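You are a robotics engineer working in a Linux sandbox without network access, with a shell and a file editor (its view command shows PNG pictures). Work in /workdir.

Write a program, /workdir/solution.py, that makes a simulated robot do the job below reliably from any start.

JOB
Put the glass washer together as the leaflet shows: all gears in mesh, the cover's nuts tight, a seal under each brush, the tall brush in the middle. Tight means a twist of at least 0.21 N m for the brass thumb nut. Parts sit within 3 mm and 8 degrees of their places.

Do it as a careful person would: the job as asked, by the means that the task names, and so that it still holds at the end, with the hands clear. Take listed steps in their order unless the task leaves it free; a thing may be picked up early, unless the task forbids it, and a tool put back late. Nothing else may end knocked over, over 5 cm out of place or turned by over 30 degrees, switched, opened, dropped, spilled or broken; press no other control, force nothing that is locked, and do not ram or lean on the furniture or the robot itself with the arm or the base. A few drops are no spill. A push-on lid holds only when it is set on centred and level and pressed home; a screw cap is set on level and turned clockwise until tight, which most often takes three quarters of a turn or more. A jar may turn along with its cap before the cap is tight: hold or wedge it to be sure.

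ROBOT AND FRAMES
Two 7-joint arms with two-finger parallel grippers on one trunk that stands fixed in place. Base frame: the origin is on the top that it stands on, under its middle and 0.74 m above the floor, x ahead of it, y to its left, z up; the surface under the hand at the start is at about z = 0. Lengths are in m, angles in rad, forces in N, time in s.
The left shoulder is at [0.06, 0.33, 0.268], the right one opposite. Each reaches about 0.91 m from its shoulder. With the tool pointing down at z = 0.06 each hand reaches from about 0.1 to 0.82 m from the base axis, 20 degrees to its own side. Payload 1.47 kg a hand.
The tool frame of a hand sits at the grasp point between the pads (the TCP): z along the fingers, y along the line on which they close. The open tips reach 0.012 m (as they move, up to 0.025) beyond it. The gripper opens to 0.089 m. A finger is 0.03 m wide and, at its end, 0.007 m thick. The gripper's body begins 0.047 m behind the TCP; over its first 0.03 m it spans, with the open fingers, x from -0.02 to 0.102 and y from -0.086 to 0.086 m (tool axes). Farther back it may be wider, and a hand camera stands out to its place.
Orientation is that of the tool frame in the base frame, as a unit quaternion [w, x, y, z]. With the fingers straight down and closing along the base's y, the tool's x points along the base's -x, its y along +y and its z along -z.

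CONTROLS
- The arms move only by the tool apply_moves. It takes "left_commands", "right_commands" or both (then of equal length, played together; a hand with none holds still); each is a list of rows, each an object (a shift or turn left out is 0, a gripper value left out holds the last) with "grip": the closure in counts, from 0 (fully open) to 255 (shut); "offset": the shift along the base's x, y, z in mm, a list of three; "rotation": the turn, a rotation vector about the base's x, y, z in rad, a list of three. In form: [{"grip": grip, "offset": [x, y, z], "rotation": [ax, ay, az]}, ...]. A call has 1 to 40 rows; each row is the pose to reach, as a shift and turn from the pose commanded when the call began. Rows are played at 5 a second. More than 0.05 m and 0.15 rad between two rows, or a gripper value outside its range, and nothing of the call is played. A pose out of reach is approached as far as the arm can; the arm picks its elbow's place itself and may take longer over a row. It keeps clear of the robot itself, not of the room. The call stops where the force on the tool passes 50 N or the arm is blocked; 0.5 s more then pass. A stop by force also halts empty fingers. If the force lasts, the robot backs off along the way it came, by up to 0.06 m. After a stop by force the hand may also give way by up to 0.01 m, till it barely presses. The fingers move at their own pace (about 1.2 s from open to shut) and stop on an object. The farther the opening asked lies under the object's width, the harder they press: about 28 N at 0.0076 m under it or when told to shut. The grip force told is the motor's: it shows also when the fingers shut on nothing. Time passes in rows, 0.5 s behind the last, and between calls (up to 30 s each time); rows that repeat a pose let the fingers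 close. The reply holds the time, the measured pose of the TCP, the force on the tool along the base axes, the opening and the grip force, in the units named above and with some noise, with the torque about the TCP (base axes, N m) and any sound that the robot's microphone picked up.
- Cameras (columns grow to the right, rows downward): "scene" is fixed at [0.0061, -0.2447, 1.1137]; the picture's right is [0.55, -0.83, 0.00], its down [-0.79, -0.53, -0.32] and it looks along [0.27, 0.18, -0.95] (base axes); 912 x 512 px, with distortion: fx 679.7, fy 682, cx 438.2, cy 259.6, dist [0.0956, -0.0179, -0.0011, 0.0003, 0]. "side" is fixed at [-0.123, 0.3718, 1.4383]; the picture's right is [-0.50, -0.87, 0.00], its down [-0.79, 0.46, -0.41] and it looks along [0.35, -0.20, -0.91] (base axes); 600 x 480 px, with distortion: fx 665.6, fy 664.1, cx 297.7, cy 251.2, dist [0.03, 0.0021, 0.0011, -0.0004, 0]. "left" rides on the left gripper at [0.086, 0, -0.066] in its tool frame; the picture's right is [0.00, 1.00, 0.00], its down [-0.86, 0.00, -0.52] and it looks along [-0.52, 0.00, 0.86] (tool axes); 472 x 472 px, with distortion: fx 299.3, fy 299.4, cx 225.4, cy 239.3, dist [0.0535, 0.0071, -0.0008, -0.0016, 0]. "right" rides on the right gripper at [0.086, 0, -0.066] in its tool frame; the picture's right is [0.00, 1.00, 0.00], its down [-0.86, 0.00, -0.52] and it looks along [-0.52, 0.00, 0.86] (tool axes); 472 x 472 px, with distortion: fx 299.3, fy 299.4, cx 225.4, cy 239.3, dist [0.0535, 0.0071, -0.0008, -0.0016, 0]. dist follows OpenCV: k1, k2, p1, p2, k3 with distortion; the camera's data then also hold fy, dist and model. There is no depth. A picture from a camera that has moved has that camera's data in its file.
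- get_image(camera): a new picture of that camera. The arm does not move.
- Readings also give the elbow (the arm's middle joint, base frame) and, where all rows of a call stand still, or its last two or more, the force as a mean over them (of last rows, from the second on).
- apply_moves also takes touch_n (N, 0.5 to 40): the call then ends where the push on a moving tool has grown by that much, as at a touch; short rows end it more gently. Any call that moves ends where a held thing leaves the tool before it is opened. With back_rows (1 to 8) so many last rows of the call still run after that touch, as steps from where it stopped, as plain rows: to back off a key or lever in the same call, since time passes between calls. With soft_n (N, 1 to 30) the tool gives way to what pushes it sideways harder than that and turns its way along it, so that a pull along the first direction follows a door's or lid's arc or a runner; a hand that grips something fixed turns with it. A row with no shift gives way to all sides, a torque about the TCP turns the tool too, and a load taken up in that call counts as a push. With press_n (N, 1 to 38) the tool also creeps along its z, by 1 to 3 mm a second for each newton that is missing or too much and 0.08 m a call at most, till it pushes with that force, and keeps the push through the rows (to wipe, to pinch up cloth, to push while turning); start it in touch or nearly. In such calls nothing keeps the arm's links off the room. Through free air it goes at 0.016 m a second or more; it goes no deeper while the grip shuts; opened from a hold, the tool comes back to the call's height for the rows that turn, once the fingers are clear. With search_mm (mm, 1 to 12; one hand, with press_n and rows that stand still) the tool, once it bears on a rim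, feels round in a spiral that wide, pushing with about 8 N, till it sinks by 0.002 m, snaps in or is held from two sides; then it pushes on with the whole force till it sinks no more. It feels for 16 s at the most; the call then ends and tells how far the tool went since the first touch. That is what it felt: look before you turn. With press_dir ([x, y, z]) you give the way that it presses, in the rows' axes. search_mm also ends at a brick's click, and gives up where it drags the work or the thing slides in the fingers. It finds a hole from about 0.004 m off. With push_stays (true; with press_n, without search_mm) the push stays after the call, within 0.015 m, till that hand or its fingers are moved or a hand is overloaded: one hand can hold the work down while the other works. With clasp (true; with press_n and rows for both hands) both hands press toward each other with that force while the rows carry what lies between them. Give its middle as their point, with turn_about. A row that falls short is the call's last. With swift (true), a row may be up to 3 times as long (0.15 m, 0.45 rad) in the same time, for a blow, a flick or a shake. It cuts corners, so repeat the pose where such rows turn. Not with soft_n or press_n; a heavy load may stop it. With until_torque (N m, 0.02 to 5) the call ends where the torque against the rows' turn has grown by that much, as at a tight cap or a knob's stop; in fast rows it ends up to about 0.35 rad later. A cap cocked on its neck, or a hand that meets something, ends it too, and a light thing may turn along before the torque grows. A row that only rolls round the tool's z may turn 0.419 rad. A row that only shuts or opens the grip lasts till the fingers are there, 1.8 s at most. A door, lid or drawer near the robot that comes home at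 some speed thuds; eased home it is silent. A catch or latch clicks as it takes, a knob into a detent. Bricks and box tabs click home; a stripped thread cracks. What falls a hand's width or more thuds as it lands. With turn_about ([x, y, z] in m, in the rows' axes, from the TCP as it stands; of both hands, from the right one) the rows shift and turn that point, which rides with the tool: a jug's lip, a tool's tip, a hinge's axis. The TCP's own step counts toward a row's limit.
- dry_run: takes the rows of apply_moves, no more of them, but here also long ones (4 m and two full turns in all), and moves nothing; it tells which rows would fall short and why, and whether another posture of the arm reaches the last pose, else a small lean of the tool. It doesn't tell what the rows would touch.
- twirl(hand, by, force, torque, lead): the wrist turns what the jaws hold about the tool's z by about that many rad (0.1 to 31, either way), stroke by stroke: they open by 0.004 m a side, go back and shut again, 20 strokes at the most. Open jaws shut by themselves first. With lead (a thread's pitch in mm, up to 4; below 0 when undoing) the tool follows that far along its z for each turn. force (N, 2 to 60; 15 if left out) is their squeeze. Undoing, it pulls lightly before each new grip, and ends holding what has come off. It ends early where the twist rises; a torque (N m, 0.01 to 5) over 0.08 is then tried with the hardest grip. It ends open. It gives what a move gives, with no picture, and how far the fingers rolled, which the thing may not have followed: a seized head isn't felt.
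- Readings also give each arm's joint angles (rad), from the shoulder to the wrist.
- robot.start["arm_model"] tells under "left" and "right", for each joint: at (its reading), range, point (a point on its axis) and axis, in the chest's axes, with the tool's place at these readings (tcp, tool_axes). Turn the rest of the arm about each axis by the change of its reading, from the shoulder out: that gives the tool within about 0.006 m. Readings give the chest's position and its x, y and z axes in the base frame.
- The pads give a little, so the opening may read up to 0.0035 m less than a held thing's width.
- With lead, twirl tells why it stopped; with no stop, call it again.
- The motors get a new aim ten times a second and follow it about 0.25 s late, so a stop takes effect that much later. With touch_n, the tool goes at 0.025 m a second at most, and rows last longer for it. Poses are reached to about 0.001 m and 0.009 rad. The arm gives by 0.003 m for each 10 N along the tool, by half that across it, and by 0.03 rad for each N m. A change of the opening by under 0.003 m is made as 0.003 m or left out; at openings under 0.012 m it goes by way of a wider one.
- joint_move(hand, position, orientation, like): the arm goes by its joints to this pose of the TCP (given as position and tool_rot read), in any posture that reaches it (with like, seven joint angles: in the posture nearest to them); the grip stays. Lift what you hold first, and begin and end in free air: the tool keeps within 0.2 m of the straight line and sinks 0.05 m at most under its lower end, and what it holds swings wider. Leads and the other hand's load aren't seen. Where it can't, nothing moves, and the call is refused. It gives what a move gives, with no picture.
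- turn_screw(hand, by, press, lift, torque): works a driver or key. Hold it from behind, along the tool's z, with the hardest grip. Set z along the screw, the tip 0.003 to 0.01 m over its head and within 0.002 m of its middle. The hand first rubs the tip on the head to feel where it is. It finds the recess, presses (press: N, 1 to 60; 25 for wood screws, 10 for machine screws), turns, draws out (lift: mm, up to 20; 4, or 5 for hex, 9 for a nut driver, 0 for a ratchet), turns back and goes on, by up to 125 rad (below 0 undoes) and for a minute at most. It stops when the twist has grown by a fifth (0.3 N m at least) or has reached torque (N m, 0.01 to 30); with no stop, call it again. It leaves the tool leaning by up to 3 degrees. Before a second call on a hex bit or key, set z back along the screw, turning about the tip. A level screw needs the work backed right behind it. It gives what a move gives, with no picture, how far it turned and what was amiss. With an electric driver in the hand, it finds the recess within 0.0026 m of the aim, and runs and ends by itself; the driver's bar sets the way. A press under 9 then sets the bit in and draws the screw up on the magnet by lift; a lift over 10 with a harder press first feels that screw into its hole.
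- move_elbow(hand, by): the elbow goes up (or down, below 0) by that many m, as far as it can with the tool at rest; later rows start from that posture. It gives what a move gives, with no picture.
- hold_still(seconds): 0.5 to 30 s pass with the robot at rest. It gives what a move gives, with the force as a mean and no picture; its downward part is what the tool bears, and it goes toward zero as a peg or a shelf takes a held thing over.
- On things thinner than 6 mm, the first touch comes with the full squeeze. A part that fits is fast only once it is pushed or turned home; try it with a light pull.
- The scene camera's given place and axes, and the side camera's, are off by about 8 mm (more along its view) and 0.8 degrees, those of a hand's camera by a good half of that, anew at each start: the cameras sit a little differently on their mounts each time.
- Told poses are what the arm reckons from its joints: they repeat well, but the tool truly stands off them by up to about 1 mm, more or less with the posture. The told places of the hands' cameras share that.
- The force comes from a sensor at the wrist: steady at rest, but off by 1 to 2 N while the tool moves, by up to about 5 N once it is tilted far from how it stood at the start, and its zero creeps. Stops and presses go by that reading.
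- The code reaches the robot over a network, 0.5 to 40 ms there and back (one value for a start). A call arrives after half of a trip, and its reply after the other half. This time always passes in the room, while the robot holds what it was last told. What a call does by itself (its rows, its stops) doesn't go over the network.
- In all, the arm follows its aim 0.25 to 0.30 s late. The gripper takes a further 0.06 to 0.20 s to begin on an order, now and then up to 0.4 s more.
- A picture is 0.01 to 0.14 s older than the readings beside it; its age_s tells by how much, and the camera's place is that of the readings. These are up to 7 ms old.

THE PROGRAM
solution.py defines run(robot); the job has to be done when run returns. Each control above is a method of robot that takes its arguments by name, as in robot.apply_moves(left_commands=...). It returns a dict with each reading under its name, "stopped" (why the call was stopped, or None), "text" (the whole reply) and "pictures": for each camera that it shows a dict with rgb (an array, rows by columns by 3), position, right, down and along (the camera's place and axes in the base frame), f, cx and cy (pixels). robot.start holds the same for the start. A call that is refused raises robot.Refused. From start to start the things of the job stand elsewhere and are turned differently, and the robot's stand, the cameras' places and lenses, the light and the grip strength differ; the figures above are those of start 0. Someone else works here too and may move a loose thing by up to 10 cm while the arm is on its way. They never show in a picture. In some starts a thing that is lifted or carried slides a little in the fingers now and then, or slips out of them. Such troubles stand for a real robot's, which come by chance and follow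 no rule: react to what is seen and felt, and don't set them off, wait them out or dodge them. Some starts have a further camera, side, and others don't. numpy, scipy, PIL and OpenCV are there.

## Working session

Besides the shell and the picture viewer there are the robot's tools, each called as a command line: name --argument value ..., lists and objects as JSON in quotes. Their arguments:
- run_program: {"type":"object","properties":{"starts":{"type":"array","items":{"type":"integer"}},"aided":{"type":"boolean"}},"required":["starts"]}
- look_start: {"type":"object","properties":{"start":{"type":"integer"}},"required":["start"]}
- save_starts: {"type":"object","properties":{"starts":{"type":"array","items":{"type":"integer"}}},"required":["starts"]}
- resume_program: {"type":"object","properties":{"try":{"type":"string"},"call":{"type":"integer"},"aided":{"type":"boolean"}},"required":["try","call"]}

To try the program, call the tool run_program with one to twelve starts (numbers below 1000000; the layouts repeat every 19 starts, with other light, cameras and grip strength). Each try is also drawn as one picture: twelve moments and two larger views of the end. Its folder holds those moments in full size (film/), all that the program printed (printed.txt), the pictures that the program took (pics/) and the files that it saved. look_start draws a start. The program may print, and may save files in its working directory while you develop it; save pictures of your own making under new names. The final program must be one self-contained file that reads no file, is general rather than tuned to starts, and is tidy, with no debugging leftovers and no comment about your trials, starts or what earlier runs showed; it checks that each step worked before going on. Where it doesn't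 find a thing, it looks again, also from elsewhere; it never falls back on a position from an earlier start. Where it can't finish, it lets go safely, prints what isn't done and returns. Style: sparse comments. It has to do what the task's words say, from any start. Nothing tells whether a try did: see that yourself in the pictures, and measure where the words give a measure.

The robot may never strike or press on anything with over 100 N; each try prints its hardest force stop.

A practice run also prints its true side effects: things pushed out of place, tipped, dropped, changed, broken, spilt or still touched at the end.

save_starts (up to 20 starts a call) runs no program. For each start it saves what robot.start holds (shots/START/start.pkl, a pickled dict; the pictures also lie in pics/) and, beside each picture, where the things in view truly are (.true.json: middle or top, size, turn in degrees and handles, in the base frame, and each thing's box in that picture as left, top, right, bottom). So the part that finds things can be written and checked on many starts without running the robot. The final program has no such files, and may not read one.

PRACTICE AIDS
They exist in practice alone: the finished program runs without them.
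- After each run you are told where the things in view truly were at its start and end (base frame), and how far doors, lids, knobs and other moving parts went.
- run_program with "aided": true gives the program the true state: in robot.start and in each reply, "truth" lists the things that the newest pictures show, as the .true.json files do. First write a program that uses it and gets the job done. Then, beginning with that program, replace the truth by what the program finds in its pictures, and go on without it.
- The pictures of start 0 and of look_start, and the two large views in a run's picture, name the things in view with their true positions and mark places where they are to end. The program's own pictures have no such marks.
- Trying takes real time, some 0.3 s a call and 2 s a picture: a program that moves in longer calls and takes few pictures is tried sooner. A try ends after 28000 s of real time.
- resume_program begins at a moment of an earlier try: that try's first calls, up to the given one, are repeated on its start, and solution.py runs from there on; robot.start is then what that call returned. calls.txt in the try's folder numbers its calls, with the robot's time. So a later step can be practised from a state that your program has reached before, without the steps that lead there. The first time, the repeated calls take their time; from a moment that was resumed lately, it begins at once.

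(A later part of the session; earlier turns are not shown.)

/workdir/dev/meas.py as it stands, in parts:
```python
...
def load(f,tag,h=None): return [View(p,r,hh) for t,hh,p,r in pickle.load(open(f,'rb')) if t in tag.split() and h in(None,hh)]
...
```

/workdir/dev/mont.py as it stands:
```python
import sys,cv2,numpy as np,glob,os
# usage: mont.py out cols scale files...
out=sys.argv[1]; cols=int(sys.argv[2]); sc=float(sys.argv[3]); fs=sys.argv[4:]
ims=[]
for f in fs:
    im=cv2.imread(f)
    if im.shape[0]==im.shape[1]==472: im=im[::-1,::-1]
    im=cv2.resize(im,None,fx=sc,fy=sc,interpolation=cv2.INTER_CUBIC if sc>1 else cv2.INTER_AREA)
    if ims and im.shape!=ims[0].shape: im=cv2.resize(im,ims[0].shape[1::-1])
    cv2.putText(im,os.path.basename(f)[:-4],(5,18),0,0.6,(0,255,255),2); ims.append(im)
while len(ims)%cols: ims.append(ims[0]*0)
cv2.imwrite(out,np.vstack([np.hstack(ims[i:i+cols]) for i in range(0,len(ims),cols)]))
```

```bash
cd /workdir && cat dev/trial6.py; cat dev/trial7.py
```

```text
import numpy as np, cv2, pickle
from scipy.spatial.transform import Rotation as Rot
np.set_printoptions(precision=2,suppress=True,linewidth=170)
def pose(R=np.eye(3),p=(0,0,0)):
    T=np.eye(4);T[:3,:3]=R;T[:3,3]=p;return T
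def turn(v): return cv2.Rodrigues(np.array(v,float))[0]
def tool(p,h,tip=0): return pose(turn([0,0,np.radians(h)])@np.diag([1.,-1,-1])@turn([0,np.radians(tip),0]),p)
def wrap(a): return (a+180)%360-180
LOG=[]
class Arm:
    def __init__(s,robot,name):
        s.r=robot; s.n=name; m=s.m=robot.start['arm_model'][name]; c=np.array(robot.start['chest position'])
        s.pts=1000*(np.array(m['point'])+c); s.home=pose(np.array(m['tool_axes']).T,1000*(np.array(m['tcp'])+c)); s.sign=np.sign(m['axis'][0][2]); s.upd(robot.start)
    def az(s,p): return np.degrees(np.arctan2(p[1]-s.pts[0,1],p[0]-s.pts[0,0]))
    def fk(s,q):
        T=np.eye(4);A=[];P=[]
        for a,p,d in zip(np.array(s.m['axis']),s.pts,q-np.array(s.m['at'])):
            A.append(T[:3,:3]@a);P.append(T[:3,:3]@p+T[:3,3]);R=turn(a*d);T=T@pose(R,p-R@p)
        return T@s.home,np.array(A),np.array(P)
    def ik(s,G):
        az=s.az(G[:3,3]-250*G[:3,2]);h=np.degrees(np.arctan2(G[0,1],-G[1,1]))
        q=np.array([s.sign*np.radians(az),-.2,0,2.2,0,1.2,-s.sign*np.radians(wrap(h-az))])
        for _ in range(30):
            T,A,P=s.fk(q);e=np.r_[(G-T)[:3,3]/300,Rot.from_matrix(G[:3,:3]@T[:3,:3].T).as_rotvec()]
            if np.linalg.norm(e)<1e-3: return q
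            J=np.c_[np.cross(A,T[:3,3]-P)/300,A].T;J[:,2]=0;d=np.linalg.lstsq(J,e,rcond=1e-3)[0];q=q+d/max(1,abs(d).max()/.3)
    def upd(s,r):
        n=s.n;s.last=r; s.p=1000*np.array(r[n+'_position']); q=r[n+'_tool_rot']; s.R=Rot.from_quat(q[1:]+q[:1]).as_matrix(); s.gap=1000*r[n+'_finger_gap']; s.F=np.array(r[n+'_contact_force']); s.M=np.array(r[n+'_ft_torque']); s.q=np.array(r[n+'_joint angles'])
    def say(s,tag,r):
        ex={k:v for k,v in r.items() if k not in s.r.start and 'allow' not in k and 'mean' not in k}
        print(s.n[0],r['time'],tag,s.p,'gap %.1f'%(s.gap),r[s.n+'_grip_force'],'F',s.F,s.M,'q3',s.q[2],(r['stopped'] or '')[30:90],ex or '')
    def jm(s,G):
        q=s.ik(G);w=Rot.from_matrix(G[:3,:3]).as_quat();t=s.last['time']
        try: r=s.r.joint_move(hand=s.n,position=(G[:3,3]/1000).tolist(),orientation=np.roll(w,1).tolist(),like=q.tolist())
        except s.r.Refused as e:
            print('REFUSED',G[:3,3],q,e);return s.go(G[:3,3],G[:3,:3])
        s.upd(r)
        print(' jm %.1fs'%(r['time']-t),s.p-G[:3,3],1000*Rot.from_matrix(s.R@G[:3,:3].T).as_rotvec(),'dq %.2f'%abs(s.q-q).max(),r['stopped'] or '')
        if r['stopped']: raise Exception(r['stopped'])
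    def rows(s,poses,gap=None,tag='',**kw):
        rows=[dict(offset=(p-s.p).tolist(),rotation=Rot.from_matrix(R@s.R.T).as_rotvec().tolist()) for p,R in poses]
        if gap is not None:
            for x in rows: x['grip']=float(np.clip((88.9-gap)/88.9*255,0,255))
        r=s.r.apply_moves(**{s.n+'_commands':rows},**kw); s.upd(r)
        if tag or r['stopped'] or 'reach' in r['text']: s.say(tag+' '+str(s.p-poses[-1][0])+str(1000*Rot.from_matrix(s.R@poses[-1][1].T).as_rotvec()),r)
        if 'blocked' in (r['stopped'] or ''): raise Exception(r['stopped'])
        return r
    def go(s,p,R=None,step=40,hold=1,**kw):
        R=s.R if R is None else R
        w=Rot.from_matrix(R@s.R.T).as_rotvec();p=np.array(p,float);n=int(max(np.linalg.norm(p-s.p)/step,np.linalg.norm(w)/.14))+1
        return s.rows([(s.p+(p-s.p)*min(k,n)/n,turn(w*min(k,n)/n)@s.R) for k in range(1,n+1+hold)],**kw)
    def z(s,z,**kw): return s.go([s.p[0],s.p[1],z],**kw)
    def grip(s,gap,tag=''): return s.rows([(s.p,s.R)]*2,gap=gap,tag=tag)
    def look(s,tag):
        r=s.r.get_image(camera=s.n);LOG.append((tag,s.n,r['pictures'][s.n],{k:v for k,v in s.last.items() if k not in('pictures','text')}))
def pick(A,xy,h,z,w,H,tag,sq=0,tip=0,look=True):
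    G=tool([*xy,H],h,tip);R=G[:3,:3];A.z(max(H,A.p[2]));A.jm(G);A.go([*xy,z+50],R,gap=w+14)
    if look:A.look('pre'+tag)
    A.go([*xy,z],R,step=10,touch_n=6);A.grip(sq,tag='grip '+tag);A.go([*xy,z+50],R,step=10,tag='lift');A.z(H)
def put(A,xy,h,z0,z1,w,H,tag,rel=True,F=7,tip=0,look=True):
    G=tool([*xy,H],h,tip);R=G[:3,:3];A.jm(G);A.go([*xy,z0+15],R,hold=2)
    if look:A.look('above'+tag)
    A.go([*xy,z0+3],R,tag='ready');A.go([*xy,z1-3-F*.3],R,step=3,touch_n=F,tag='insert want %.1f'%z1)
    if rel:
        A.grip(w+8,tag='rel');A.z(A.p[2]+70)
        if look:A.look('after'+tag)
def B(x,y): return (turn([0,0,np.radians(173.02)])@[x,y,0])[:2]+[280.12,53.92]
def run(robot):
  try:
    L=Arm(robot,'left'); R=Arm(robot,'right'); a=40.85
    L.jm(tool([330,330,300],0,25));L.look('survey');R.jm(tool([380,-300,300],0,25));R.look('survey')
    pick(R,(318.7,-382.7),-92+45+180,5+3+23,46,200,'pinion',look=False);put(R,B(89,40.8),-7,66.5+26,50.7+26,43,200,'pinion',look=False)
    for g,p,y in [((324.2,-197),(a,a),45),((321.7,-289.8),(0,0),0),((234.2,-194.4),(-a,a),-45),((231.6,-287.3),(-a,-a),45),((229,-380.2),(a,-a),135)]:
        pick(R,g,-2,5+50+25,14,230,'gear',look=p[1]<0);put(R,B(*p),-7+y,80.5+75,50+75,14,230,'gear',look=p[1]<0)
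    R.z(250);R.jm(tool([330,-330,250],0))
    pick(L,(386.3,338.0),-85.1,5+6.5+24,38,200,'cover');put(L,B(0,0),173.02+90,135.5+30.5,68+30.5,38,200,'cover')
    L.z(250);L.look('cover');L.jm(tool([330,330,250],0))
    for g,s in(((462.2,-265.6),-1),((461,-314),1)):
        pick(R,g,-50 if s<0 else 40,5+4+24.6,28,200,'nut');put(R,B(s*102.85,0),83,88+28.6,73+28.6,28,200,'nut',rel=False,F=4)
        for k in range(4):
            r=robot.twirl(hand='right',by=31,force=15,torque=0.28,lead=1.0);R.upd(r);R.say('twirl',r);R.look('twirl');print(r['stopped'],R.q)
            if k==0: print(r['text'])
            if r['stopped']:break
        R.z(200);R.look('afternut')
    P=[(a,a),(0,0),(-a,a),(-a,-a),(a,-a)]
    for k,p in enumerate(P):
        pick(R,(394.4-1.5*k,-181.9-55*k),178-[30,20,20,-20,-20][k] if 0 else 0+[-40,-20,0,25,45][k],5+2+25,25,200,'seal',sq=[0,0,20,17,0][k],look=k<2);put(R,B(*p),-7+[45,0,-45,45,135][k],135.5+27,73+27+(16 if k==1 else 0),25,200,'seal',F=[10,20,30,35,35][k],look=k in(0,1,4))
    pick(R,(464.1,-193.7),0,5+92+25,22,280,'brush');put(R,B(a,a),45-7,135.5+117,83+117,22,280,'brush',F=30)
    R.z(280);R.jm(tool([330,-330,250],0))
    for g,p in(((235,233),(-a,a)),((227,324),(-a,-a)),((219,416),(a,-a))):
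        pick(L,g,0,5+92+25,22,280,'brush',look=False)
        if p==(-a,a): L.jm(tool([*B(-a-50,-a),280],0))
        put(L,B(*p),-7,135.5+117,83+117,22,280,'brush',F=30)
    L.z(280);L.jm(tool([330,330,250],0))
  finally: pickle.dump(LOG,open('log.pkl','wb'))
import numpy as np, cv2, pickle
from scipy.spatial.transform import Rotation as Rot
np.set_printoptions(precision=2,suppress=True,linewidth=170)
def pose(R=np.eye(3),p=(0,0,0)):
    T=np.eye(4);T[:3,:3]=R;T[:3,3]=p;return T
def turn(v): return cv2.Rodrigues(np.array(v,float))[0]
def tool(p,h,tip=0): return pose(turn([0,0,np.radians(h)])@np.diag([1.,-1,-1])@turn([0,np.radians(tip),0]),p)
def wrap(a): return (a+180)%360-180
LOG=[]
class Arm:
    def __init__(s,robot,name):
        s.r=robot; s.n=name; m=s.m=MODEL[name]; c=np.array(robot.start['chest position'])
        s.pts=1000*(np.array(m['point'])+c); s.home=pose(np.array(m['tool_axes']).T,1000*(np.array(m['tcp'])+c)); s.sign=np.sign(m['axis'][0][2]); s.upd(robot.start)
    def az(s,p): return np.degrees(np.arctan2(p[1]-s.pts[0,1],p[0]-s.pts[0,0]))
    def fk(s,q):
        T=np.eye(4);A=[];P=[]
        for a,p,d in zip(np.array(s.m['axis']),s.pts,q-np.array(s.m['at'])):
            A.append(T[:3,:3]@a);P.append(T[:3,:3]@p+T[:3,3]);R=turn(a*d);T=T@pose(R,p-R@p)
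        return T@s.home,np.array(A),np.array(P)
    def ik(s,G):
        az=s.az(G[:3,3]-250*G[:3,2]);h=np.degrees(np.arctan2(G[0,1],-G[1,1]))
        q=np.array([s.sign*np.radians(az),-.2,0,2.2,0,1.2,-s.sign*np.radians(wrap(h-az))])
        for _ in range(30):
            T,A,P=s.fk(q);e=np.r_[(G-T)[:3,3]/300,Rot.from_matrix(G[:3,:3]@T[:3,:3].T).as_rotvec()]
            if np.linalg.norm(e)<1e-3: return q
            J=np.c_[np.cross(A,T[:3,3]-P)/300,A].T;J[:,2]=0;d=np.linalg.lstsq(J,e,rcond=1e-3)[0];q=q+d/max(1,abs(d).max()/.3)
    def upd(s,r):
        n=s.n;s.last=r; s.p=1000*np.array(r[n+'_position']); q=r[n+'_tool_rot']; s.R=Rot.from_quat(q[1:]+q[:1]).as_matrix(); s.gap=1000*r[n+'_finger_gap']; s.F=np.array(r[n+'_contact_force']); s.M=np.array(r[n+'_ft_torque']); s.q=np.array(r[n+'_joint angles'])
    def say(s,tag,r):
        ex={k:v for k,v in r.items() if k not in s.r.start and 'allow' not in k and 'mean' not in k and 'stopped' not in k}
        print('%d'%(time.time()-T0),s.n[0],r['time'],tag,s.p,'gap %.1f'%(s.gap),r[s.n+'_grip_force'],'F',s.F,s.M,'q3',s.q[2],(r['stopped'] or '')[30:90],ex or '')
    def jm(s,G):
        q=s.ik(G);w=Rot.from_matrix(G[:3,:3]).as_quat();t=s.last['time']
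        try: r=s.r.joint_move(hand=s.n,position=(G[:3,3]/1000).tolist(),orientation=np.roll(w,1).tolist(),like=q.tolist())
        except s.r.Refused as e:
            print('REFUSED',G[:3,3],q,e);return s.go(G[:3,3],G[:3,:3])
        s.upd(r)
        print(' jm %.1fs'%(r['time']-t),s.p-G[:3,3],1000*Rot.from_matrix(s.R@G[:3,:3].T).as_rotvec(),'dq %.2f'%abs(s.q-q).max(),r['stopped'] or '')
        if r['stopped']: raise Exception(r['stopped'])
    def rows(s,poses,gap=None,tag='',**kw):
        rows=[dict(offset=(p-s.p).tolist(),rotation=Rot.from_matrix(R@s.R.T).as_rotvec().tolist()) for p,R in poses]
        if gap is not None:
            for x in rows: x['grip']=float(np.clip((88.9-gap)/88.9*255,0,255))
        r=s.r.apply_moves(**{s.n+'_commands':rows},**kw); s.upd(r)
        if tag or r['stopped'] or 'reach' in r['text']: s.say(tag+' '+str(s.p-poses[-1][0])+str(1000*Rot.from_matrix(s.R@poses[-1][1].T).as_rotvec()),r)
        if 'blocked' in (r['stopped'] or ''): raise Exception(r['stopped'])
        return r
    def go(s,p,R=None,step=40,hold=1,**kw):
        R=s.R if R is None else R
        w=Rot.from_matrix(R@s.R.T).as_rotvec();p=np.array(p,float);n=int(max(np.linalg.norm(p-s.p)/step,np.linalg.norm(w)/.14))+1
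        return s.rows([(s.p+(p-s.p)*min(k,n)/n,turn(w*min(k,n)/n)@s.R) for k in range(1,n+1+hold)],**kw)
    def z(s,z,**kw): return s.go([s.p[0],s.p[1],z],**kw)
    def grip(s,gap,tag=''): return s.rows([(s.p,s.R)]*2,gap=gap,tag=tag)
    def look(s,tag):
        r=s.r.get_image(camera=s.n);LOG.append((tag,s.n,r['pictures'][s.n],{k:v for k,v in s.last.items() if k not in('pictures','text')}))
def pick(A,xy,h,z,w,H,tag,sq=0,tip=0,look=True):
    G=tool([*xy,H],h,tip);R=G[:3,:3];A.z(max(H,A.p[2]));A.jm(G);A.go([*xy,z+50],R,gap=w+14)
    if look:A.look('pre'+tag)
    A.go([*xy,z],R,step=10,touch_n=6);A.grip(sq,tag='grip '+tag);A.go([*xy,z+50],R,step=10,tag='lift');A.z(H)
def put(A,xy,h,z0,z1,w,H,tag,rel=True,F=7,tip=0,look=True):
    G=tool([*xy,H],h,tip);R=G[:3,:3];A.jm(G);A.go([*xy,z0+15],R,hold=2)
    if look:A.look('above'+tag)
    A.go([*xy,z0+3],R,tag='ready');A.go([*xy,z1-3-F*.3],R,step=3,touch_n=F,tag='insert want %.1f'%z1)
    if rel:
        A.grip(w+8,tag='rel');A.z(A.p[2]+70)
        if look:A.look('after'+tag)
def B(x,y): return (turn([0,0,np.radians(173.02)])@[x,y,0])[:2]+[280.12,53.92]
import time
T0=time.time()
MODEL={'left': {'at': [0.55851, -0.3283, 0.03683, 2.08811, 0.01239, 1.38108, -2.54993], 'range': [[-3.05433, 3.05433], [-2.02458, 2.05949], [-3.05433, 3.05433], [-0.05236, 3.15905], [-3.05433, 3.05433], [-1.65806, 3.10669], [-3.05433, 3.05433]], 'point': [[0.06, 0.33, 0.0], [0.06, 0.33, 0.0], [-0.0201, 0.3801, 0.2774], [0.021, 0.3521, 0.2943], [0.3119, 0.1557, 0.3059], [0.3119, 0.1557, 0.3059], [0.375, 0.1133, 0.209]], 'axis': [[0.0, 0.0, -1.0], [0.5299, 0.848, 0.0], [0.2734, -0.1708, -0.9466], [0.5592, 0.829, 0.0119], [-0.8154, 0.5474, 0.1882], [0.5573, 0.8303, -0.0002], [-0.0002, 0.0004, 1.0]], 'slides': [False, False, False, False, False, False, False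], 'tcp': [0.375, 0.1133, 0.0592], 'tool_axes': [[-1.0, -0.0006, -0.0002], [-0.0006, 1.0, -0.0004], [0.0002, -0.0004, -1.0]]}, 'right': {'at': [1.25594, -0.51173, -1.00531, 2.16421, -0.44419, 1.2973, -2.70037], 'range': [[-3.05433, 3.05433], [-2.02458, 2.05949], [-3.05433, 3.05433], [-0.05236, 3.15905], [-3.05433, 3.05433], [-1.65806, 3.10669], [-3.05433, 3.05433]], 'point': [[0.06, -0.33, 0.0], [0.06, -0.33, 0.0], [0.0156, -0.4664, 0.2555], [0.0653, -0.4568, 0.2693], [0.3947, -0.3378, 0.2442], [0.3947, -0.3378, 0.2442], [0.4634, -0.3053, 0.1472]], 'axis': [[0.0, 0.0, 1.0], [-0.9508, 0.3097, 0.0], [-0.1517, -0.4656, 0.8719], [-0.2814, 0.8659, 0.4135], [0.8704, 0.4118, -0.27], [-0.4277, 0.9039, -0.0003], [0.0002, -0.0002, -1.0]], 'slides': [False, False, False, False, False, False, False], 'tcp': [0.4635, -0.3053, -0.0026], 'tool_axes': [[-1.0, -0.0007, -0.0002], [-0.0007, 1.0, -0.0002], [0.0002, -0.0002, -1.0]]}}
def roll(A,a,step,dz=0,hold=0,**kw):
    n=int(np.ceil(abs(a)/step));return A.rows([(A.p+[0,0,dz*min(k,n)/n],A.R@turn([0,0,a*min(k,n)/n])) for k in range(1,n+1+hold)],**kw)
def run(robot):
  try:
    print('arm_model' in robot.start)
    L=Arm(robot,'left'); R=Arm(robot,'right'); a=40.85
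    put(L,B(0,0),-7,135.5+30.5,68+30.5,38,200,'cover')
    L.z(250);L.jm(tool([330,330,250],0))
    for g,s in(((462,-265.3),-1),((460.5,-321.4),1)):
        pick(R,g,-10 if s<0 else 10,5+4+24.6,28,200,'nut');xy=B(s*102.85,0);h=R.az(xy)+80
        if s>0:
            G=tool([*xy,200],h);R.jm(G);R.z(122)
            for d in(3,2.2,1.5,.8):
                p=xy+G[:2,0]*d;R.go([*p,119],G[:3,:3]);R.go([*p,100],G[:3,:3],step=3,touch_n=5,tag='peck %.1f'%d);z=R.p[2];R.z(121)
                if z<112:break
            R.go([*xy,119],G[:3,:3]);R.go([*xy,100],G[:3,:3],step=3,touch_n=5,tag='on')
        else: put(R,xy,h,88+28.6,73+28.6,28,200,'nut',rel=False,F=4)
        for k in range(14):
            r=roll(R,3,.25,-.6,until_torque=.07,tag='roll')
            if r['stopped']:break
            R.rows([(R.p,R.R)],gap=36);R.jm(tool([*xy,R.p[2]],h)) if s<0 else roll(R,-3,.4,tag='back');R.rows([(R.p,R.R)],gap=26)
        if s<0:
            R.look('seated')
            r=robot.twirl(hand='right',by=2,force=15,torque=0.3,lead=1.0);R.upd(r);R.say('twirl',r)
            R.grip(0,tag='shut')
            for k in range(4): roll(R,.02,.02,hold=1,tag='check')
        else:
            R.grip(0,tag='shut')
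            for k in range(12): roll(R,.04 if k<8 else .15,.05,hold=1,tag='more')
        R.grip(38);R.z(200);R.look('afternut')
    P=[(a,a),(0,0),(-a,a)]
    for k,p in enumerate(P):
        pick(R,(394.4-1.5*k,-181.9-55*k),[-40,-20,0,25,45][k],5+2+25,25,200,'seal',sq=[22,20,18][k],look=False)
        G=tool([*B(*p),200],-7+[45,0,-45][k]);R.jm(G);R.go([*B(*p),168],G[:3,:3]);R.look('aboveseal')
        for z in(160,156,152,146): R.go([*B(*p),z],G[:3,:3],step=3,tag='seal')
        R.look('started');R.grip(33);R.z(176);R.grip(17,tag='fork');R.go([*B(*p),140],G[:3,:3],step=4,touch_n=30,tag='push',hold=0);R.go([*B(*p),95],G[:3,:3],step=4,touch_n=25,tag='push');R.look('pushed');R.grip(30);R.z(200);R.look('afterseal')
    pick(R,(464.1,-193.7),0,5+92+25,22,280,'brush',look=False)
    G=tool([*B(a,a),280],38);R.jm(G);R.go([*B(a,a),256],G[:3,:3])
    for z in(248,230,215,208,204,201,198): R.go([*B(a,a),z],G[:3,:3],step=5,tag='brush')
  finally: pickle.dump(LOG,open('log.pkl','wb'))
```

View /workdir/start0/pics/000_scene.png

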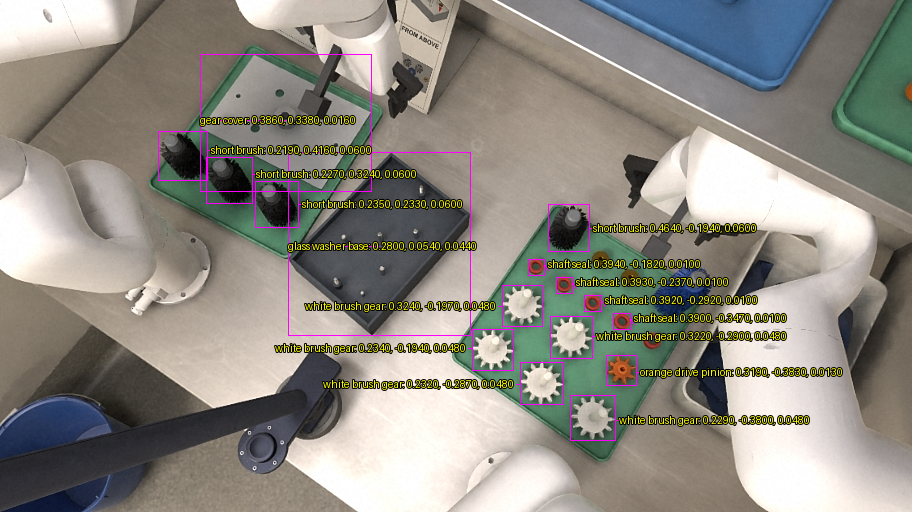

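```bash
cd /workdir && cat dev/collect.py | sed -n '55,200p'; cat dev/show.py; cat dev/t3.py; cat dev/t4.py; cat dev/t5.py
```

```text
        r=s.r.get_image(camera=s.n);LOG.append((tag,s.n,r['pictures'][s.n],{k:v for k,v in s.last.items() if k not in('pictures','text')}))

def run(robot):
  try:
    L=Arm(robot,'left'); R=Arm(robot,'right'); tr=robot.start['truth']
    if isinstance(tr,dict): tr=tr['things']
    P=lambda n:[1000*np.array(t['centre'][:2]) for t in tr if n in t['name']]
    b=(P('base')+[np.array([300,30])])[0]
    u=lambda a:np.array([np.cos(np.radians(a)),np.sin(np.radians(a))])
    for A in(L,R):
        A.go([min(A.p[0],380),A.p[1],215])
        for az,r,gap in((0,290,89),(-32,240,0),(40,270,0)):
            az*=A.sign;A.jm(tool([*(A.pts[0,:2]+r*u(az)),300],az,25))
            if abs(A.gap-gap)>5:A.rows([(A.p,A.R)],gap=gap)
            A.look('survey')
        if A is L: A.jm(tool([330,330,250],0))
    for A in(R,L):
        az=A.az(b)
        for k,(d,tip,gap) in enumerate(((135,0,30),(45,25,50),(-45,25,70),(-135,0,89))):
            h=az+d;A.jm(tool([*(b-u(h)*(25 if tip else 10)),215],h,tip));A.rows([(A.p,A.R)],gap=gap);A.look('base')
        c=P('brush gear' if A is R else 'short brush')
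        c=[p for p in c if p[1]*A.sign<0]
        if c:
            p=min(c,key=lambda p:p[0]);r=np.linalg.norm(p-A.pts[0,:2]);tip=-15 if r<200 else 0
            A.jm(tool([*p,230],A.az(p),tip));A.go([*p,150 if A is R else 190],gap=40,hold=2,tag='near %d'%r);A.look('near')
        c=P('seal' if A is R else 'cover')
        if c:
            p=np.mean(c,0)+(40*(A is R),-40*(A is R));A.z(230);A.jm(tool([*p,215],0));A.look('far')
        A.jm(tool([330,-330*A.sign,250],0))
    if abs(b[0]-280)+abs(b[1]-54)<2:
        R.jm(tool([350,-100,170],90));L.jm(tool([350,130,230],90,-25))
        for g in(40,89,15):R.grip(g);L.look('body');R.look('self')
        R.jm(tool([350,-100,170],0));L.look('body');R.look('self')
  finally: pickle.dump(LOG,open('log.pkl','wb'))
import sys,pickle,cv2,numpy as np
# usage: show.py log.pkl cols scale i j k...   (no indices: list)
L=pickle.load(open(sys.argv[1],'rb'))
if len(sys.argv)<3: print(' '.join(f'{i}:{e[0]}' for i,e in enumerate(L)));sys.exit()
cols=int(sys.argv[2]);sc=float(sys.argv[3]);ims=[]
for i in sys.argv[4:]:
    e=L[int(i)];im=cv2.resize(e[2]['rgb'][::-1,::-1,::-1],None,fx=sc,fy=sc,interpolation=cv2.INTER_CUBIC if sc>1 else cv2.INTER_AREA)
    cv2.putText(im,f'{i} {e[0]}',(5,18),0,.6,(0,255,255),2);ims.append(im)
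while len(ims)%cols: ims.append(ims[0]*0)
cv2.imwrite('/tmp/a.png',np.vstack([np.hstack(ims[i:i+cols]) for i in range(0,len(ims),cols)]))
from meas import *
F=load('runs/004_start0/log.pkl','finger')[:5]+load('runs/004_start0/log.pkl','tray')[:4]
def model(x): return [(MOUNT@twist(x[:6]),fingers(v,MOUNT@twist(x[:6]),np.eye(4),x[6:12])) for v in F]
x0=np.r_[1.3,1,13.8,-10,5,6, 15,0,-1,16,7,0]
x=fit(model,x0,[10]*6+[.01]*6,F,reaches=(8,5,3,2),skip=noskip);print(x)
x=fit(model,x,[10]*6+[.01,1,1,1,1,.01],F,reaches=(3,2,1.5,1.5),skip=noskip);print(x)
draw(model,x,F,[0,2,3,5])
im=cv2.imread('/tmp/a.png');cv2.imwrite('/tmp/a.png',np.vstack([im[:420],im[944:944+420]]))
for k in range(len(F)):
    G=[F[k]];m=lambda y:[(MOUNT@twist(y),fingers(v,MOUNT@twist(y),np.eye(4),x[6:12])) for v in G]
    print(G[0].gap,fit(m,x[:6],[10]*6,G,reaches=(2,1.5),skip=noskip,verbose=False))
from meas import *
f='runs/004_start0/log.pkl'
B=load(f,'base');Tr=load(f,'tray');F=load(f,'finger')[:4];C=load(f,'cover')
a=40.73;PINS=[(0,0),(a,a),(-a,a),(-a,-a),(a,-a)]
V=B+F
def box(w,h,z): return np.array([(w,h,z),(-w,h,z),(-w,-h,z),(w,-h,z)])
def dense(P,n=12): return np.vstack([np.linspace(p,q,n,endpoint=False) for p,q in zip(P,np.roll(P,-1,0))])
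def model(x):
    T=flat(x[6],x[7],0,x[8]);a,z,px,py,pz,pr1,sx,sz,sr,w,h,rz=x[9:21]
    pcs=[(ap(T,rings((4,z-2),(2.5,z),c=c)),'log') for c in [(0,0),(a,a),(-a,a),(-a,-a),(a,-a)]]+[(ap(T,rings((pr1,pz-1.3),(pr1-1,pz),c=(px,py))),'log')]
    pcs+=[(ap(T,rings((sr,72),(sr,sz-1),(sr-1,sz),c=(s*sx,0))),'log') for s in(-1,1)]+[(ap(T,box(w,h,rz)),'dark')]
    M=twist(x[:6])
    return [(v.told@M@twist(x[27+6*k:33+6*k]),pcs) for k,v in enumerate(B)]+[(MOUNT@M,fingers(v,MOUNT@M,np.eye(4),x[21:27])) for v in F]
x0=np.r_[1.3,1,13.5,-10,5,6, 279.65,54.48,173.05,a,80,88.7,40.7,65,2.5,107,88,3,125,87,70, 15,0.1,-.9,15.8,7.1,0,np.zeros(72)]
x=fit(model,x0,[10]*9+[1]*12+[.3]*6+[.3,.3,.3,.7,.7,.7]*12,V,reaches=(5,4,3,2,1.5,1.5),skip=noskip);print(x[:27]);print(np.array([np.r_[v.T[:3,:3]@e[:3],v.T[:3,:3]@e[3:]] for v,e in zip(B,x[27:].reshape(-1,6))]))
draw(model,x,V,[2,7],out='/tmp/a.png')
M=twist(x[:6])
for v in Tr+B: v.T=v.told@M
def m2(x):
    gr,gr2,gc,nr,nz,nh,br,br2,bc,bz,tz,pr,ph,pz,sr,si,sz,gz=x[:18];P=x[18:].reshape(-1,2)
    pcs=[(rings((gr,30),(gr,gz-gc),(gr2,gz),c=c),'bright') for c in P[:2]]
    for c in P[2:4]: pcs+=[(rings((nr,nz),c=c),'red'),(rings((nh,nz),c=c),'dark')]
    pcs+=[(rings((br,z-15),(br,z-bc),(br2,z),c=c),'any',lambda X,p,n,i,j,z=z:X[:,2]>z-14) for c,z in zip(P[4:6],(bz,tz))]
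    pcs+=[(rings((pr,pz),c=P[6]),'bright'),(rings((ph,pz),c=P[6]),'dark')]
    for c in P[7:]: pcs+=[(rings((sr,sz),c=c),'R'),(rings((si,sz),c=c),'nR')]
    return [(v.T,pcs) for v in Tr]
CH['R']=(1,-1,0);CH['nR']=(-1,1,0)
x0=np.r_[7,5,3,12,17,3,12,9,3,115,165,8,3,21,12,7.5,15,90, 324,-197,322,-290,462,-266,461,-314,464,-194,459,-386,319,-383,392.4,-236.3,390.9,-291.1]
x=fit(m2,x0,[1]*10+[10]+[1]*7+[10]*18,Tr,reaches=(9,7,5,4,3,2,1.5));print(x)
draw(m2,x,Tr,[1,7],out='/tmp/b.png')
cv2.imwrite('/tmp/a.png',np.vstack([cv2.imread('/tmp/a.png'),cv2.imread('/tmp/b.png')]))
from meas import *
import json
f='runs/004_start0/log.pkl'
B=load(f,'base');Tr=load(f,'tray');C=load(f,'cover')
M=twist([1.6,1.26,13.1,-9.6,3.3,6.86])
def old(n):
    p=json.load(open(f'runs/003_start0/pics/{n}.json'));p['rgb']=cv2.imread(f'runs/003_start0/pics/{n}.png')[:,:,::-1].copy();v=View(p);v.T=v.told@M;return v
for v in Tr+B: v.T=v.told@M
def box(w,h,z): return np.array([(w,h,z),(-w,h,z),(-w,-h,z),(w,-h,z)])
# floor
def m(x):
    T=flat(279.72,54.5,0,173.02);return [(v.T,[(ap(T,box(x[0],x[1],x[2])),'bright')]+[(ap(T,rings((x[3],x[4]),c=(s*102.8,0))),'bright') for s in(-1,1)]) for v in B]
print('floor',fit(m,[121,83,50,6.5,67.5],[2]*5,B))
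# cover
def mc(x):
    Mm=twist(x[:6]);T=flat(x[6],x[7],0,x[8]);a,hr,z,sx,sr,w,h,br,bz,bh=x[9:19]
    pcs=[(ap(T,rings((hr,z),c=c)),'dark') for c in [(a,a),(-a,a),(-a,-a),(a,-a)]]+[(ap(T,rings((sr,z),c=(s*sx,0))),'dark') for s in(-1,1)]+[(ap(T,box(w,h,z)),'bright'),(ap(T,rings((br,bz))),'bright'),(ap(T,rings((bh,bz))),'dark')]
    return [(v.told@Mm@twist(x[19+6*k:25+6*k]),pcs) for k,v in enumerate(C)]+[(MOUNT@Mm,fingers(v,MOUNT@Mm,np.eye(4),[15.07,.12,-.98,15.54,7.07,-.13])) for v in C[:3]]
mf=lambda x:[(MOUNT@twist(x),fingers(v,MOUNT@twist(x),np.eye(4),[15.07,.12,-.98,15.54,7.07,-.13])) for v in C[:3]]
y=fit(mf,np.zeros(6),[10,10,10,3,3,3],C[:3],reaches=(25,15,10,5,3,2,1.5),skip=noskip);print(y)
x=fit(mc,np.r_[y,386,338,-85,40.8,8,8,102.8,4,125,87,17,26,8,np.zeros(42)],[10]*9+[1]*10+[.3,.3,.3,.7,.7,.7]*7,C+C[:3],reaches=(5,4,3,2,1.5,1.5),skip=noskip);print(x[:19])
G=[old('041_right'),old('034_right'),old('027_right'),old('043_right')]
def c(v,P,s):
    p=v.project(P);return cv2.resize(cv2.getRectSubPix(v.pic['rgb'][:,:,::-1].copy(),(s,s),tuple(map(float,p)))[::-1,::-1],(640,640),interpolation=cv2.INTER_CUBIC)
ims=[c(G[0],[324,-197,20],150),c(G[1],[318,-383,12],130),c(G[2],[343,-290,12],200),Tr[1].ortho(flat(321.2,-289.1,17,-92),40,.125)[:640,:640,::-1].copy(),G[1].ortho(flat(317.8,-382.5,17,-92),40,.125)[:640,:640,::-1].copy(),c(G[1],[322,-310,12],150)]
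for im in ims[3:5]:
    for a in range(0,640,80): im[a,::4]=(255,0,0);im[::4,a]=(255,0,0)
cv2.imwrite('/tmp/a.png',np.vstack([np.hstack(ims[:3]),np.hstack(ims[3:])]))
```

```bash
cd /workdir && python dev/show.py runs/009_start4/log.pkl; python dev/show.py runs/009_start4/log.pkl 4 0.8 0 1 2 3 4 5 6 7 8 9 10 11 12 13 14 15; ls runs/009_start4
```

```text
0:survey 1:survey 2:survey 3:survey 4:survey 5:survey 6:base 7:base 8:base 9:base 10:near 11:far 12:base 13:base 14:base 15:base 16:near 17:far
calls.txt
film
film.png
log.pkl
pics
printed.txt
solution.py
```

View /tmp/a.png

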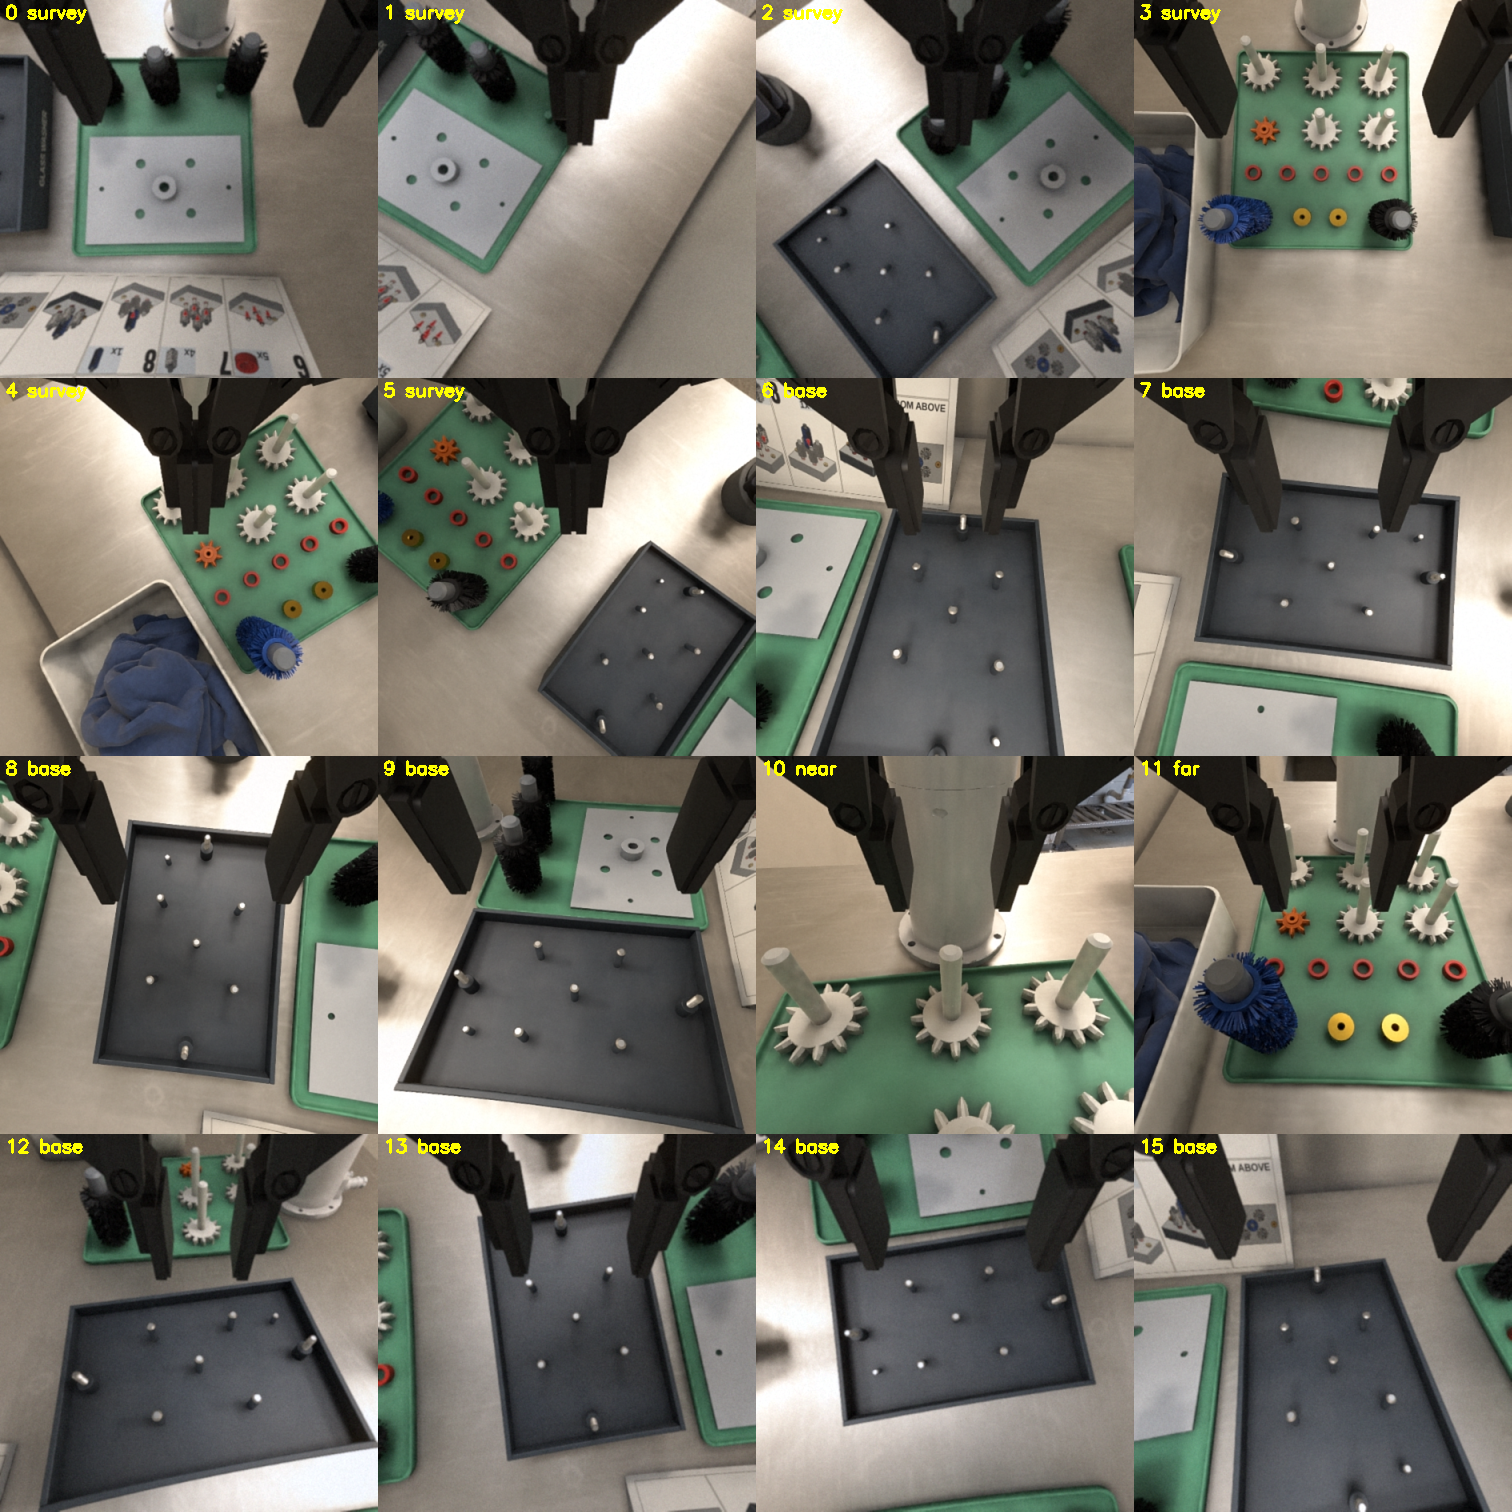

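```bash
cd /workdir && python dev/mont.py /tmp/b.png 4 0.5 shots/{0..18}/pics/000_scene.png; ls shots/0/pics; for i in $(seq 0 18); do ls shots/$i/pics | grep -c side.png; done | tr '\n' ' '
```

```text
000_left.json
000_left.png
000_left.true.json
000_right.json
000_right.png
000_right.true.json
000_scene.json
000_scene.png
000_scene.true.json
000_side.json
000_side.png
000_side.true.json
1 1 1 0 1 0 1 1 1 0 1 1 1 1 0 1 1 1 1 
```

View /tmp/b.png

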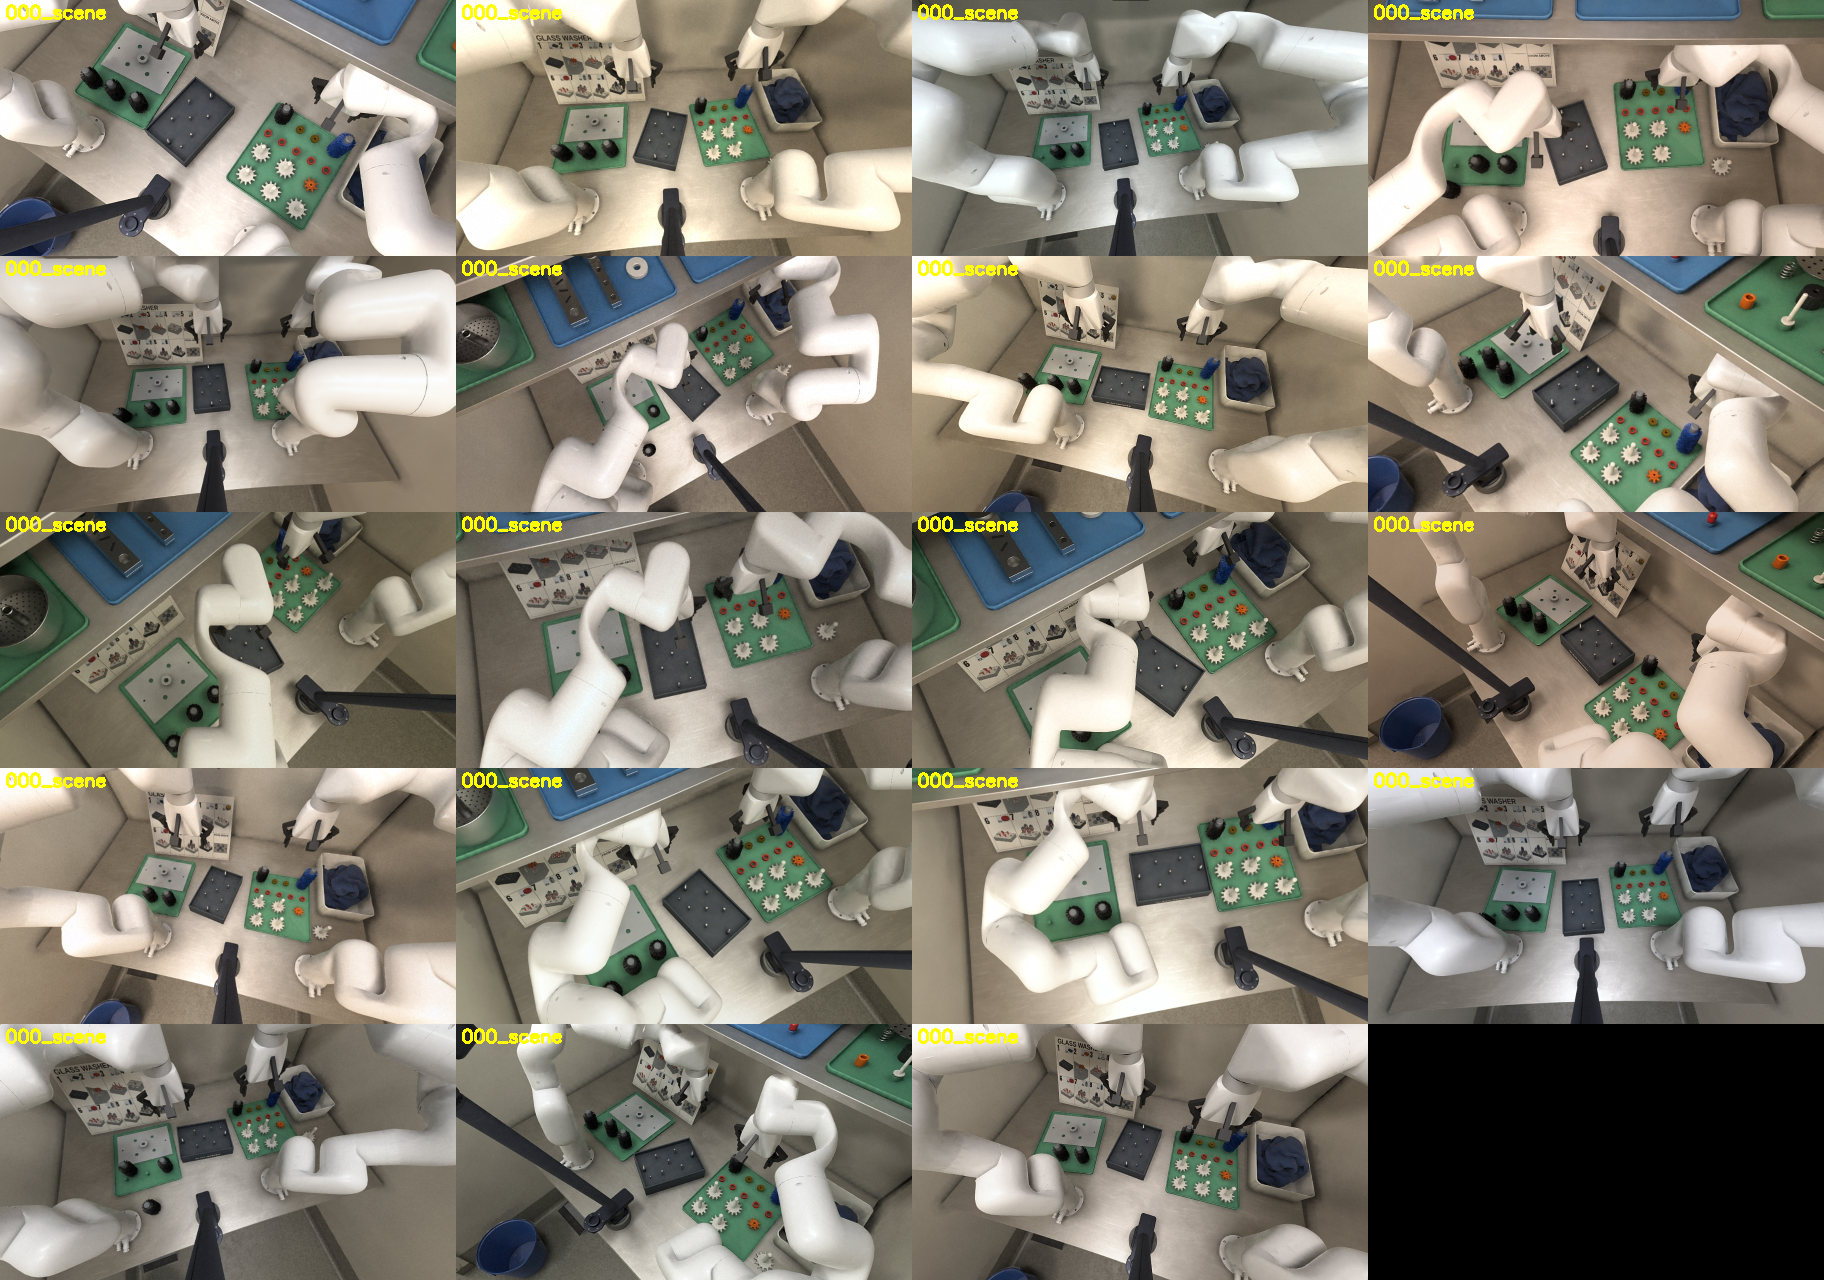

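```bash
cd /workdir && python dev/show.py runs/006_start0/log.pkl; python dev/show.py runs/007_start0/log.pkl; python dev/show.py runs/005_start0/log.pkl; python - <<'E'
import json,glob,numpy as np
for s in range(19):
    D={}
    for f in glob.glob(f'shots/{s}/pics/*.true.json'):
        j=json.load(open(f)); j=j['things'] if isinstance(j,dict) else j
        for t in j: D[(t['name'],tuple(np.round(np.array(t['centre'])*1000).astype(int).tolist()))]=t
    o=lambda n:' '.join('%d,%d'%k[1][:2]+('' if n not in('base','cover') else '/%d'%t['yaw'])+('*' if (n=='brush gear' and k[1][2]<46) or (n=='short' and k[1][2]<58) else '') for k,t in sorted(D.items()) if n in k[0])
    print(s,'B',o('base'),'C',o('cover'),'P',o('pinion'),'G',o('brush gear'),'S',o('short'))
E
```

```text
0:survey 1:survey 2:pregear 3:abovegear 4:aftergear 5:pregear 6:abovegear 7:aftergear 8:precover 9:abovecover 10:aftercover 11:cover 12:prenut 13:abovenut 14:twirl 15:twirl 16:twirl 17:afternut 18:prenut 19:abovenut 20:twirl 21:afternut 22:preseal 23:aboveseal 24:afterseal 25:preseal 26:aboveseal 27:afterseal 28:aboveseal 29:afterseal 30:prebrush 31:abovebrush 32:afterbrush 33:abovebrush 34:afterbrush 35:abovebrush 36:afterbrush 37:abovebrush 38:afterbrush
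0:abovecover 1:aftercover 2:prenut 3:abovenut 4:seated 5:afternut 6:prenut 7:afternut 8:aboveseal 9:started 10:pushed 11:afterseal 12:aboveseal 13:started 14:pushed 15:afterseal 16:aboveseal 17:started 18:pushed 19:afterseal
0:body 1:body 2:body 3:grippinion 4:abovepinion 5:inpinion 6:afterpinion 7:gripgear 8:abovegear 9:ingear 10:aftergear 11:gripgear 12:abovegear 13:ingear 14:aftergear 15:gripgear 16:abovegear 17:ingear 18:aftergear 19:gripgear 20:abovegear 21:ingear 22:aftergear 23:gripgear 24:abovegear 25:ingear 26:aftergear 27:gripcover 28:abovecover 29:incover 30:aftercover 31:gripnut 32:abovenut 33:innut 34:twirl 35:twirl 36:twirl 37:twirl 38:afternut 39:gripseal 40:aboveseal
0 B 280,54/173 C 386,338/-85 P 319,-383 G 229,-380 232,-287 234,-194 322,-290 324,-197 S 219,416 227,324 235,233 464,-194
1 B 307,24/163 C 418,332/-89 P 337,-367 G 165,-435* 228,-192 238,-284 318,-182 328,-275 S 256,420 258,328 261,236 457,-161
2 B 273,15/5 C 409,307/-90 P 342,-374 G 203,-474* 242,-193 247,-286 332,-188 337,-281 S 209,431 249,215 249,307 471,-173
3 B 321,128/-160 C 398,428/-91 P 389,-270 G 252,-383* 284,-92 292,-185 374,-85 381,-177 S 154,519* 237,338 238,430 513,-67
4 B 308,3/-178 C 364,276/-89 P 267,-439 G 178,-344 179,-251 268,-346 269,-253 S 186,397 204,273 206,181 409,-247
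5 B 280,-69/15 C 419,213/-89 P 371,-463 G 156,-517* 259,-288 270,-381 349,-278 360,-370 S 120,211* 259,211 260,119 487,-254
6 B 292,150/-88 C 391,464/-88 P 327,-236 G 237,-236 237,-143 237,-50 327,-143 327,-50 S 212,587 231,459 234,368 466,-42
7 B 389,51/0 C 399,370/-87 P 378,-329 G 172,-398* 279,-148 284,-241 369,-143 374,-236 S 156,380* 239,362 244,270 509,-130
8 B 292,34/-16 C 400,325/-91 P 355,-383 G 254,-203 259,-296 265,-389 344,-198 349,-290 S 213,439 238,236 240,328 483,-182
9 B 274,153/177 C 415,419/-90 P 327,-272 G 227,-385* 235,-87 236,-180 325,-86 326,-179 S 113,445* 255,327 255,419 465,-77
10 B 243,67/21 C 366,371/-90 P 279,-326 G 189,-325 190,-232 192,-139 280,-233 282,-140 S 206,279 206,371 221,499 422,-135
11 B 366,13/-90 C 398,358/-81 P 327,-374 G 221,-476* 232,-191 235,-284 322,-188 325,-281 S 204,399 240,333 254,242 462,-178
12 B 310,113/169 C 386,416/-90 P 313,-281 G 224,-187 224,-94 229,-373* 314,-188 314,-95 S 144,493* 226,323 226,415 455,-89
13 B 248,125/14 C 357,430/-87 P 272,-279 G 174,-97 178,-190 182,-283 264,-93 268,-186 S 154,506 197,421 202,329 403,-80
14 B 293,147/-91 C 366,478/-90 P 280,-234 G 190,-234 190,-141 190,-48 280,-141 280,-48 S 206,386 206,478 420,-41
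15 B 233,19/-176 C 360,308/-95 P 290,-371 G 138,-483* 189,-191 195,-284 278,-185 284,-278 S 165,419 193,230 201,322 418,-169
16 B 340,-74/-95 C 415,219/-90 P 330,-484 G 221,-585* 240,-391 240,-298 330,-391 330,-298 S 90,207* 255,127 283,283 470,-291
17 B 283,9/154 C 399,320/-91 P 330,-384 G 240,-291 240,-198 246,-482* 330,-291 330,-198 S 205,422 238,230 239,322 470,-191
18 B 359,131/175 C 390,458/-81 P 356,-276 G 258,-94 262,-187 266,-280 348,-90 352,-183 S 138,494* 233,432 248,341 488,-78
```

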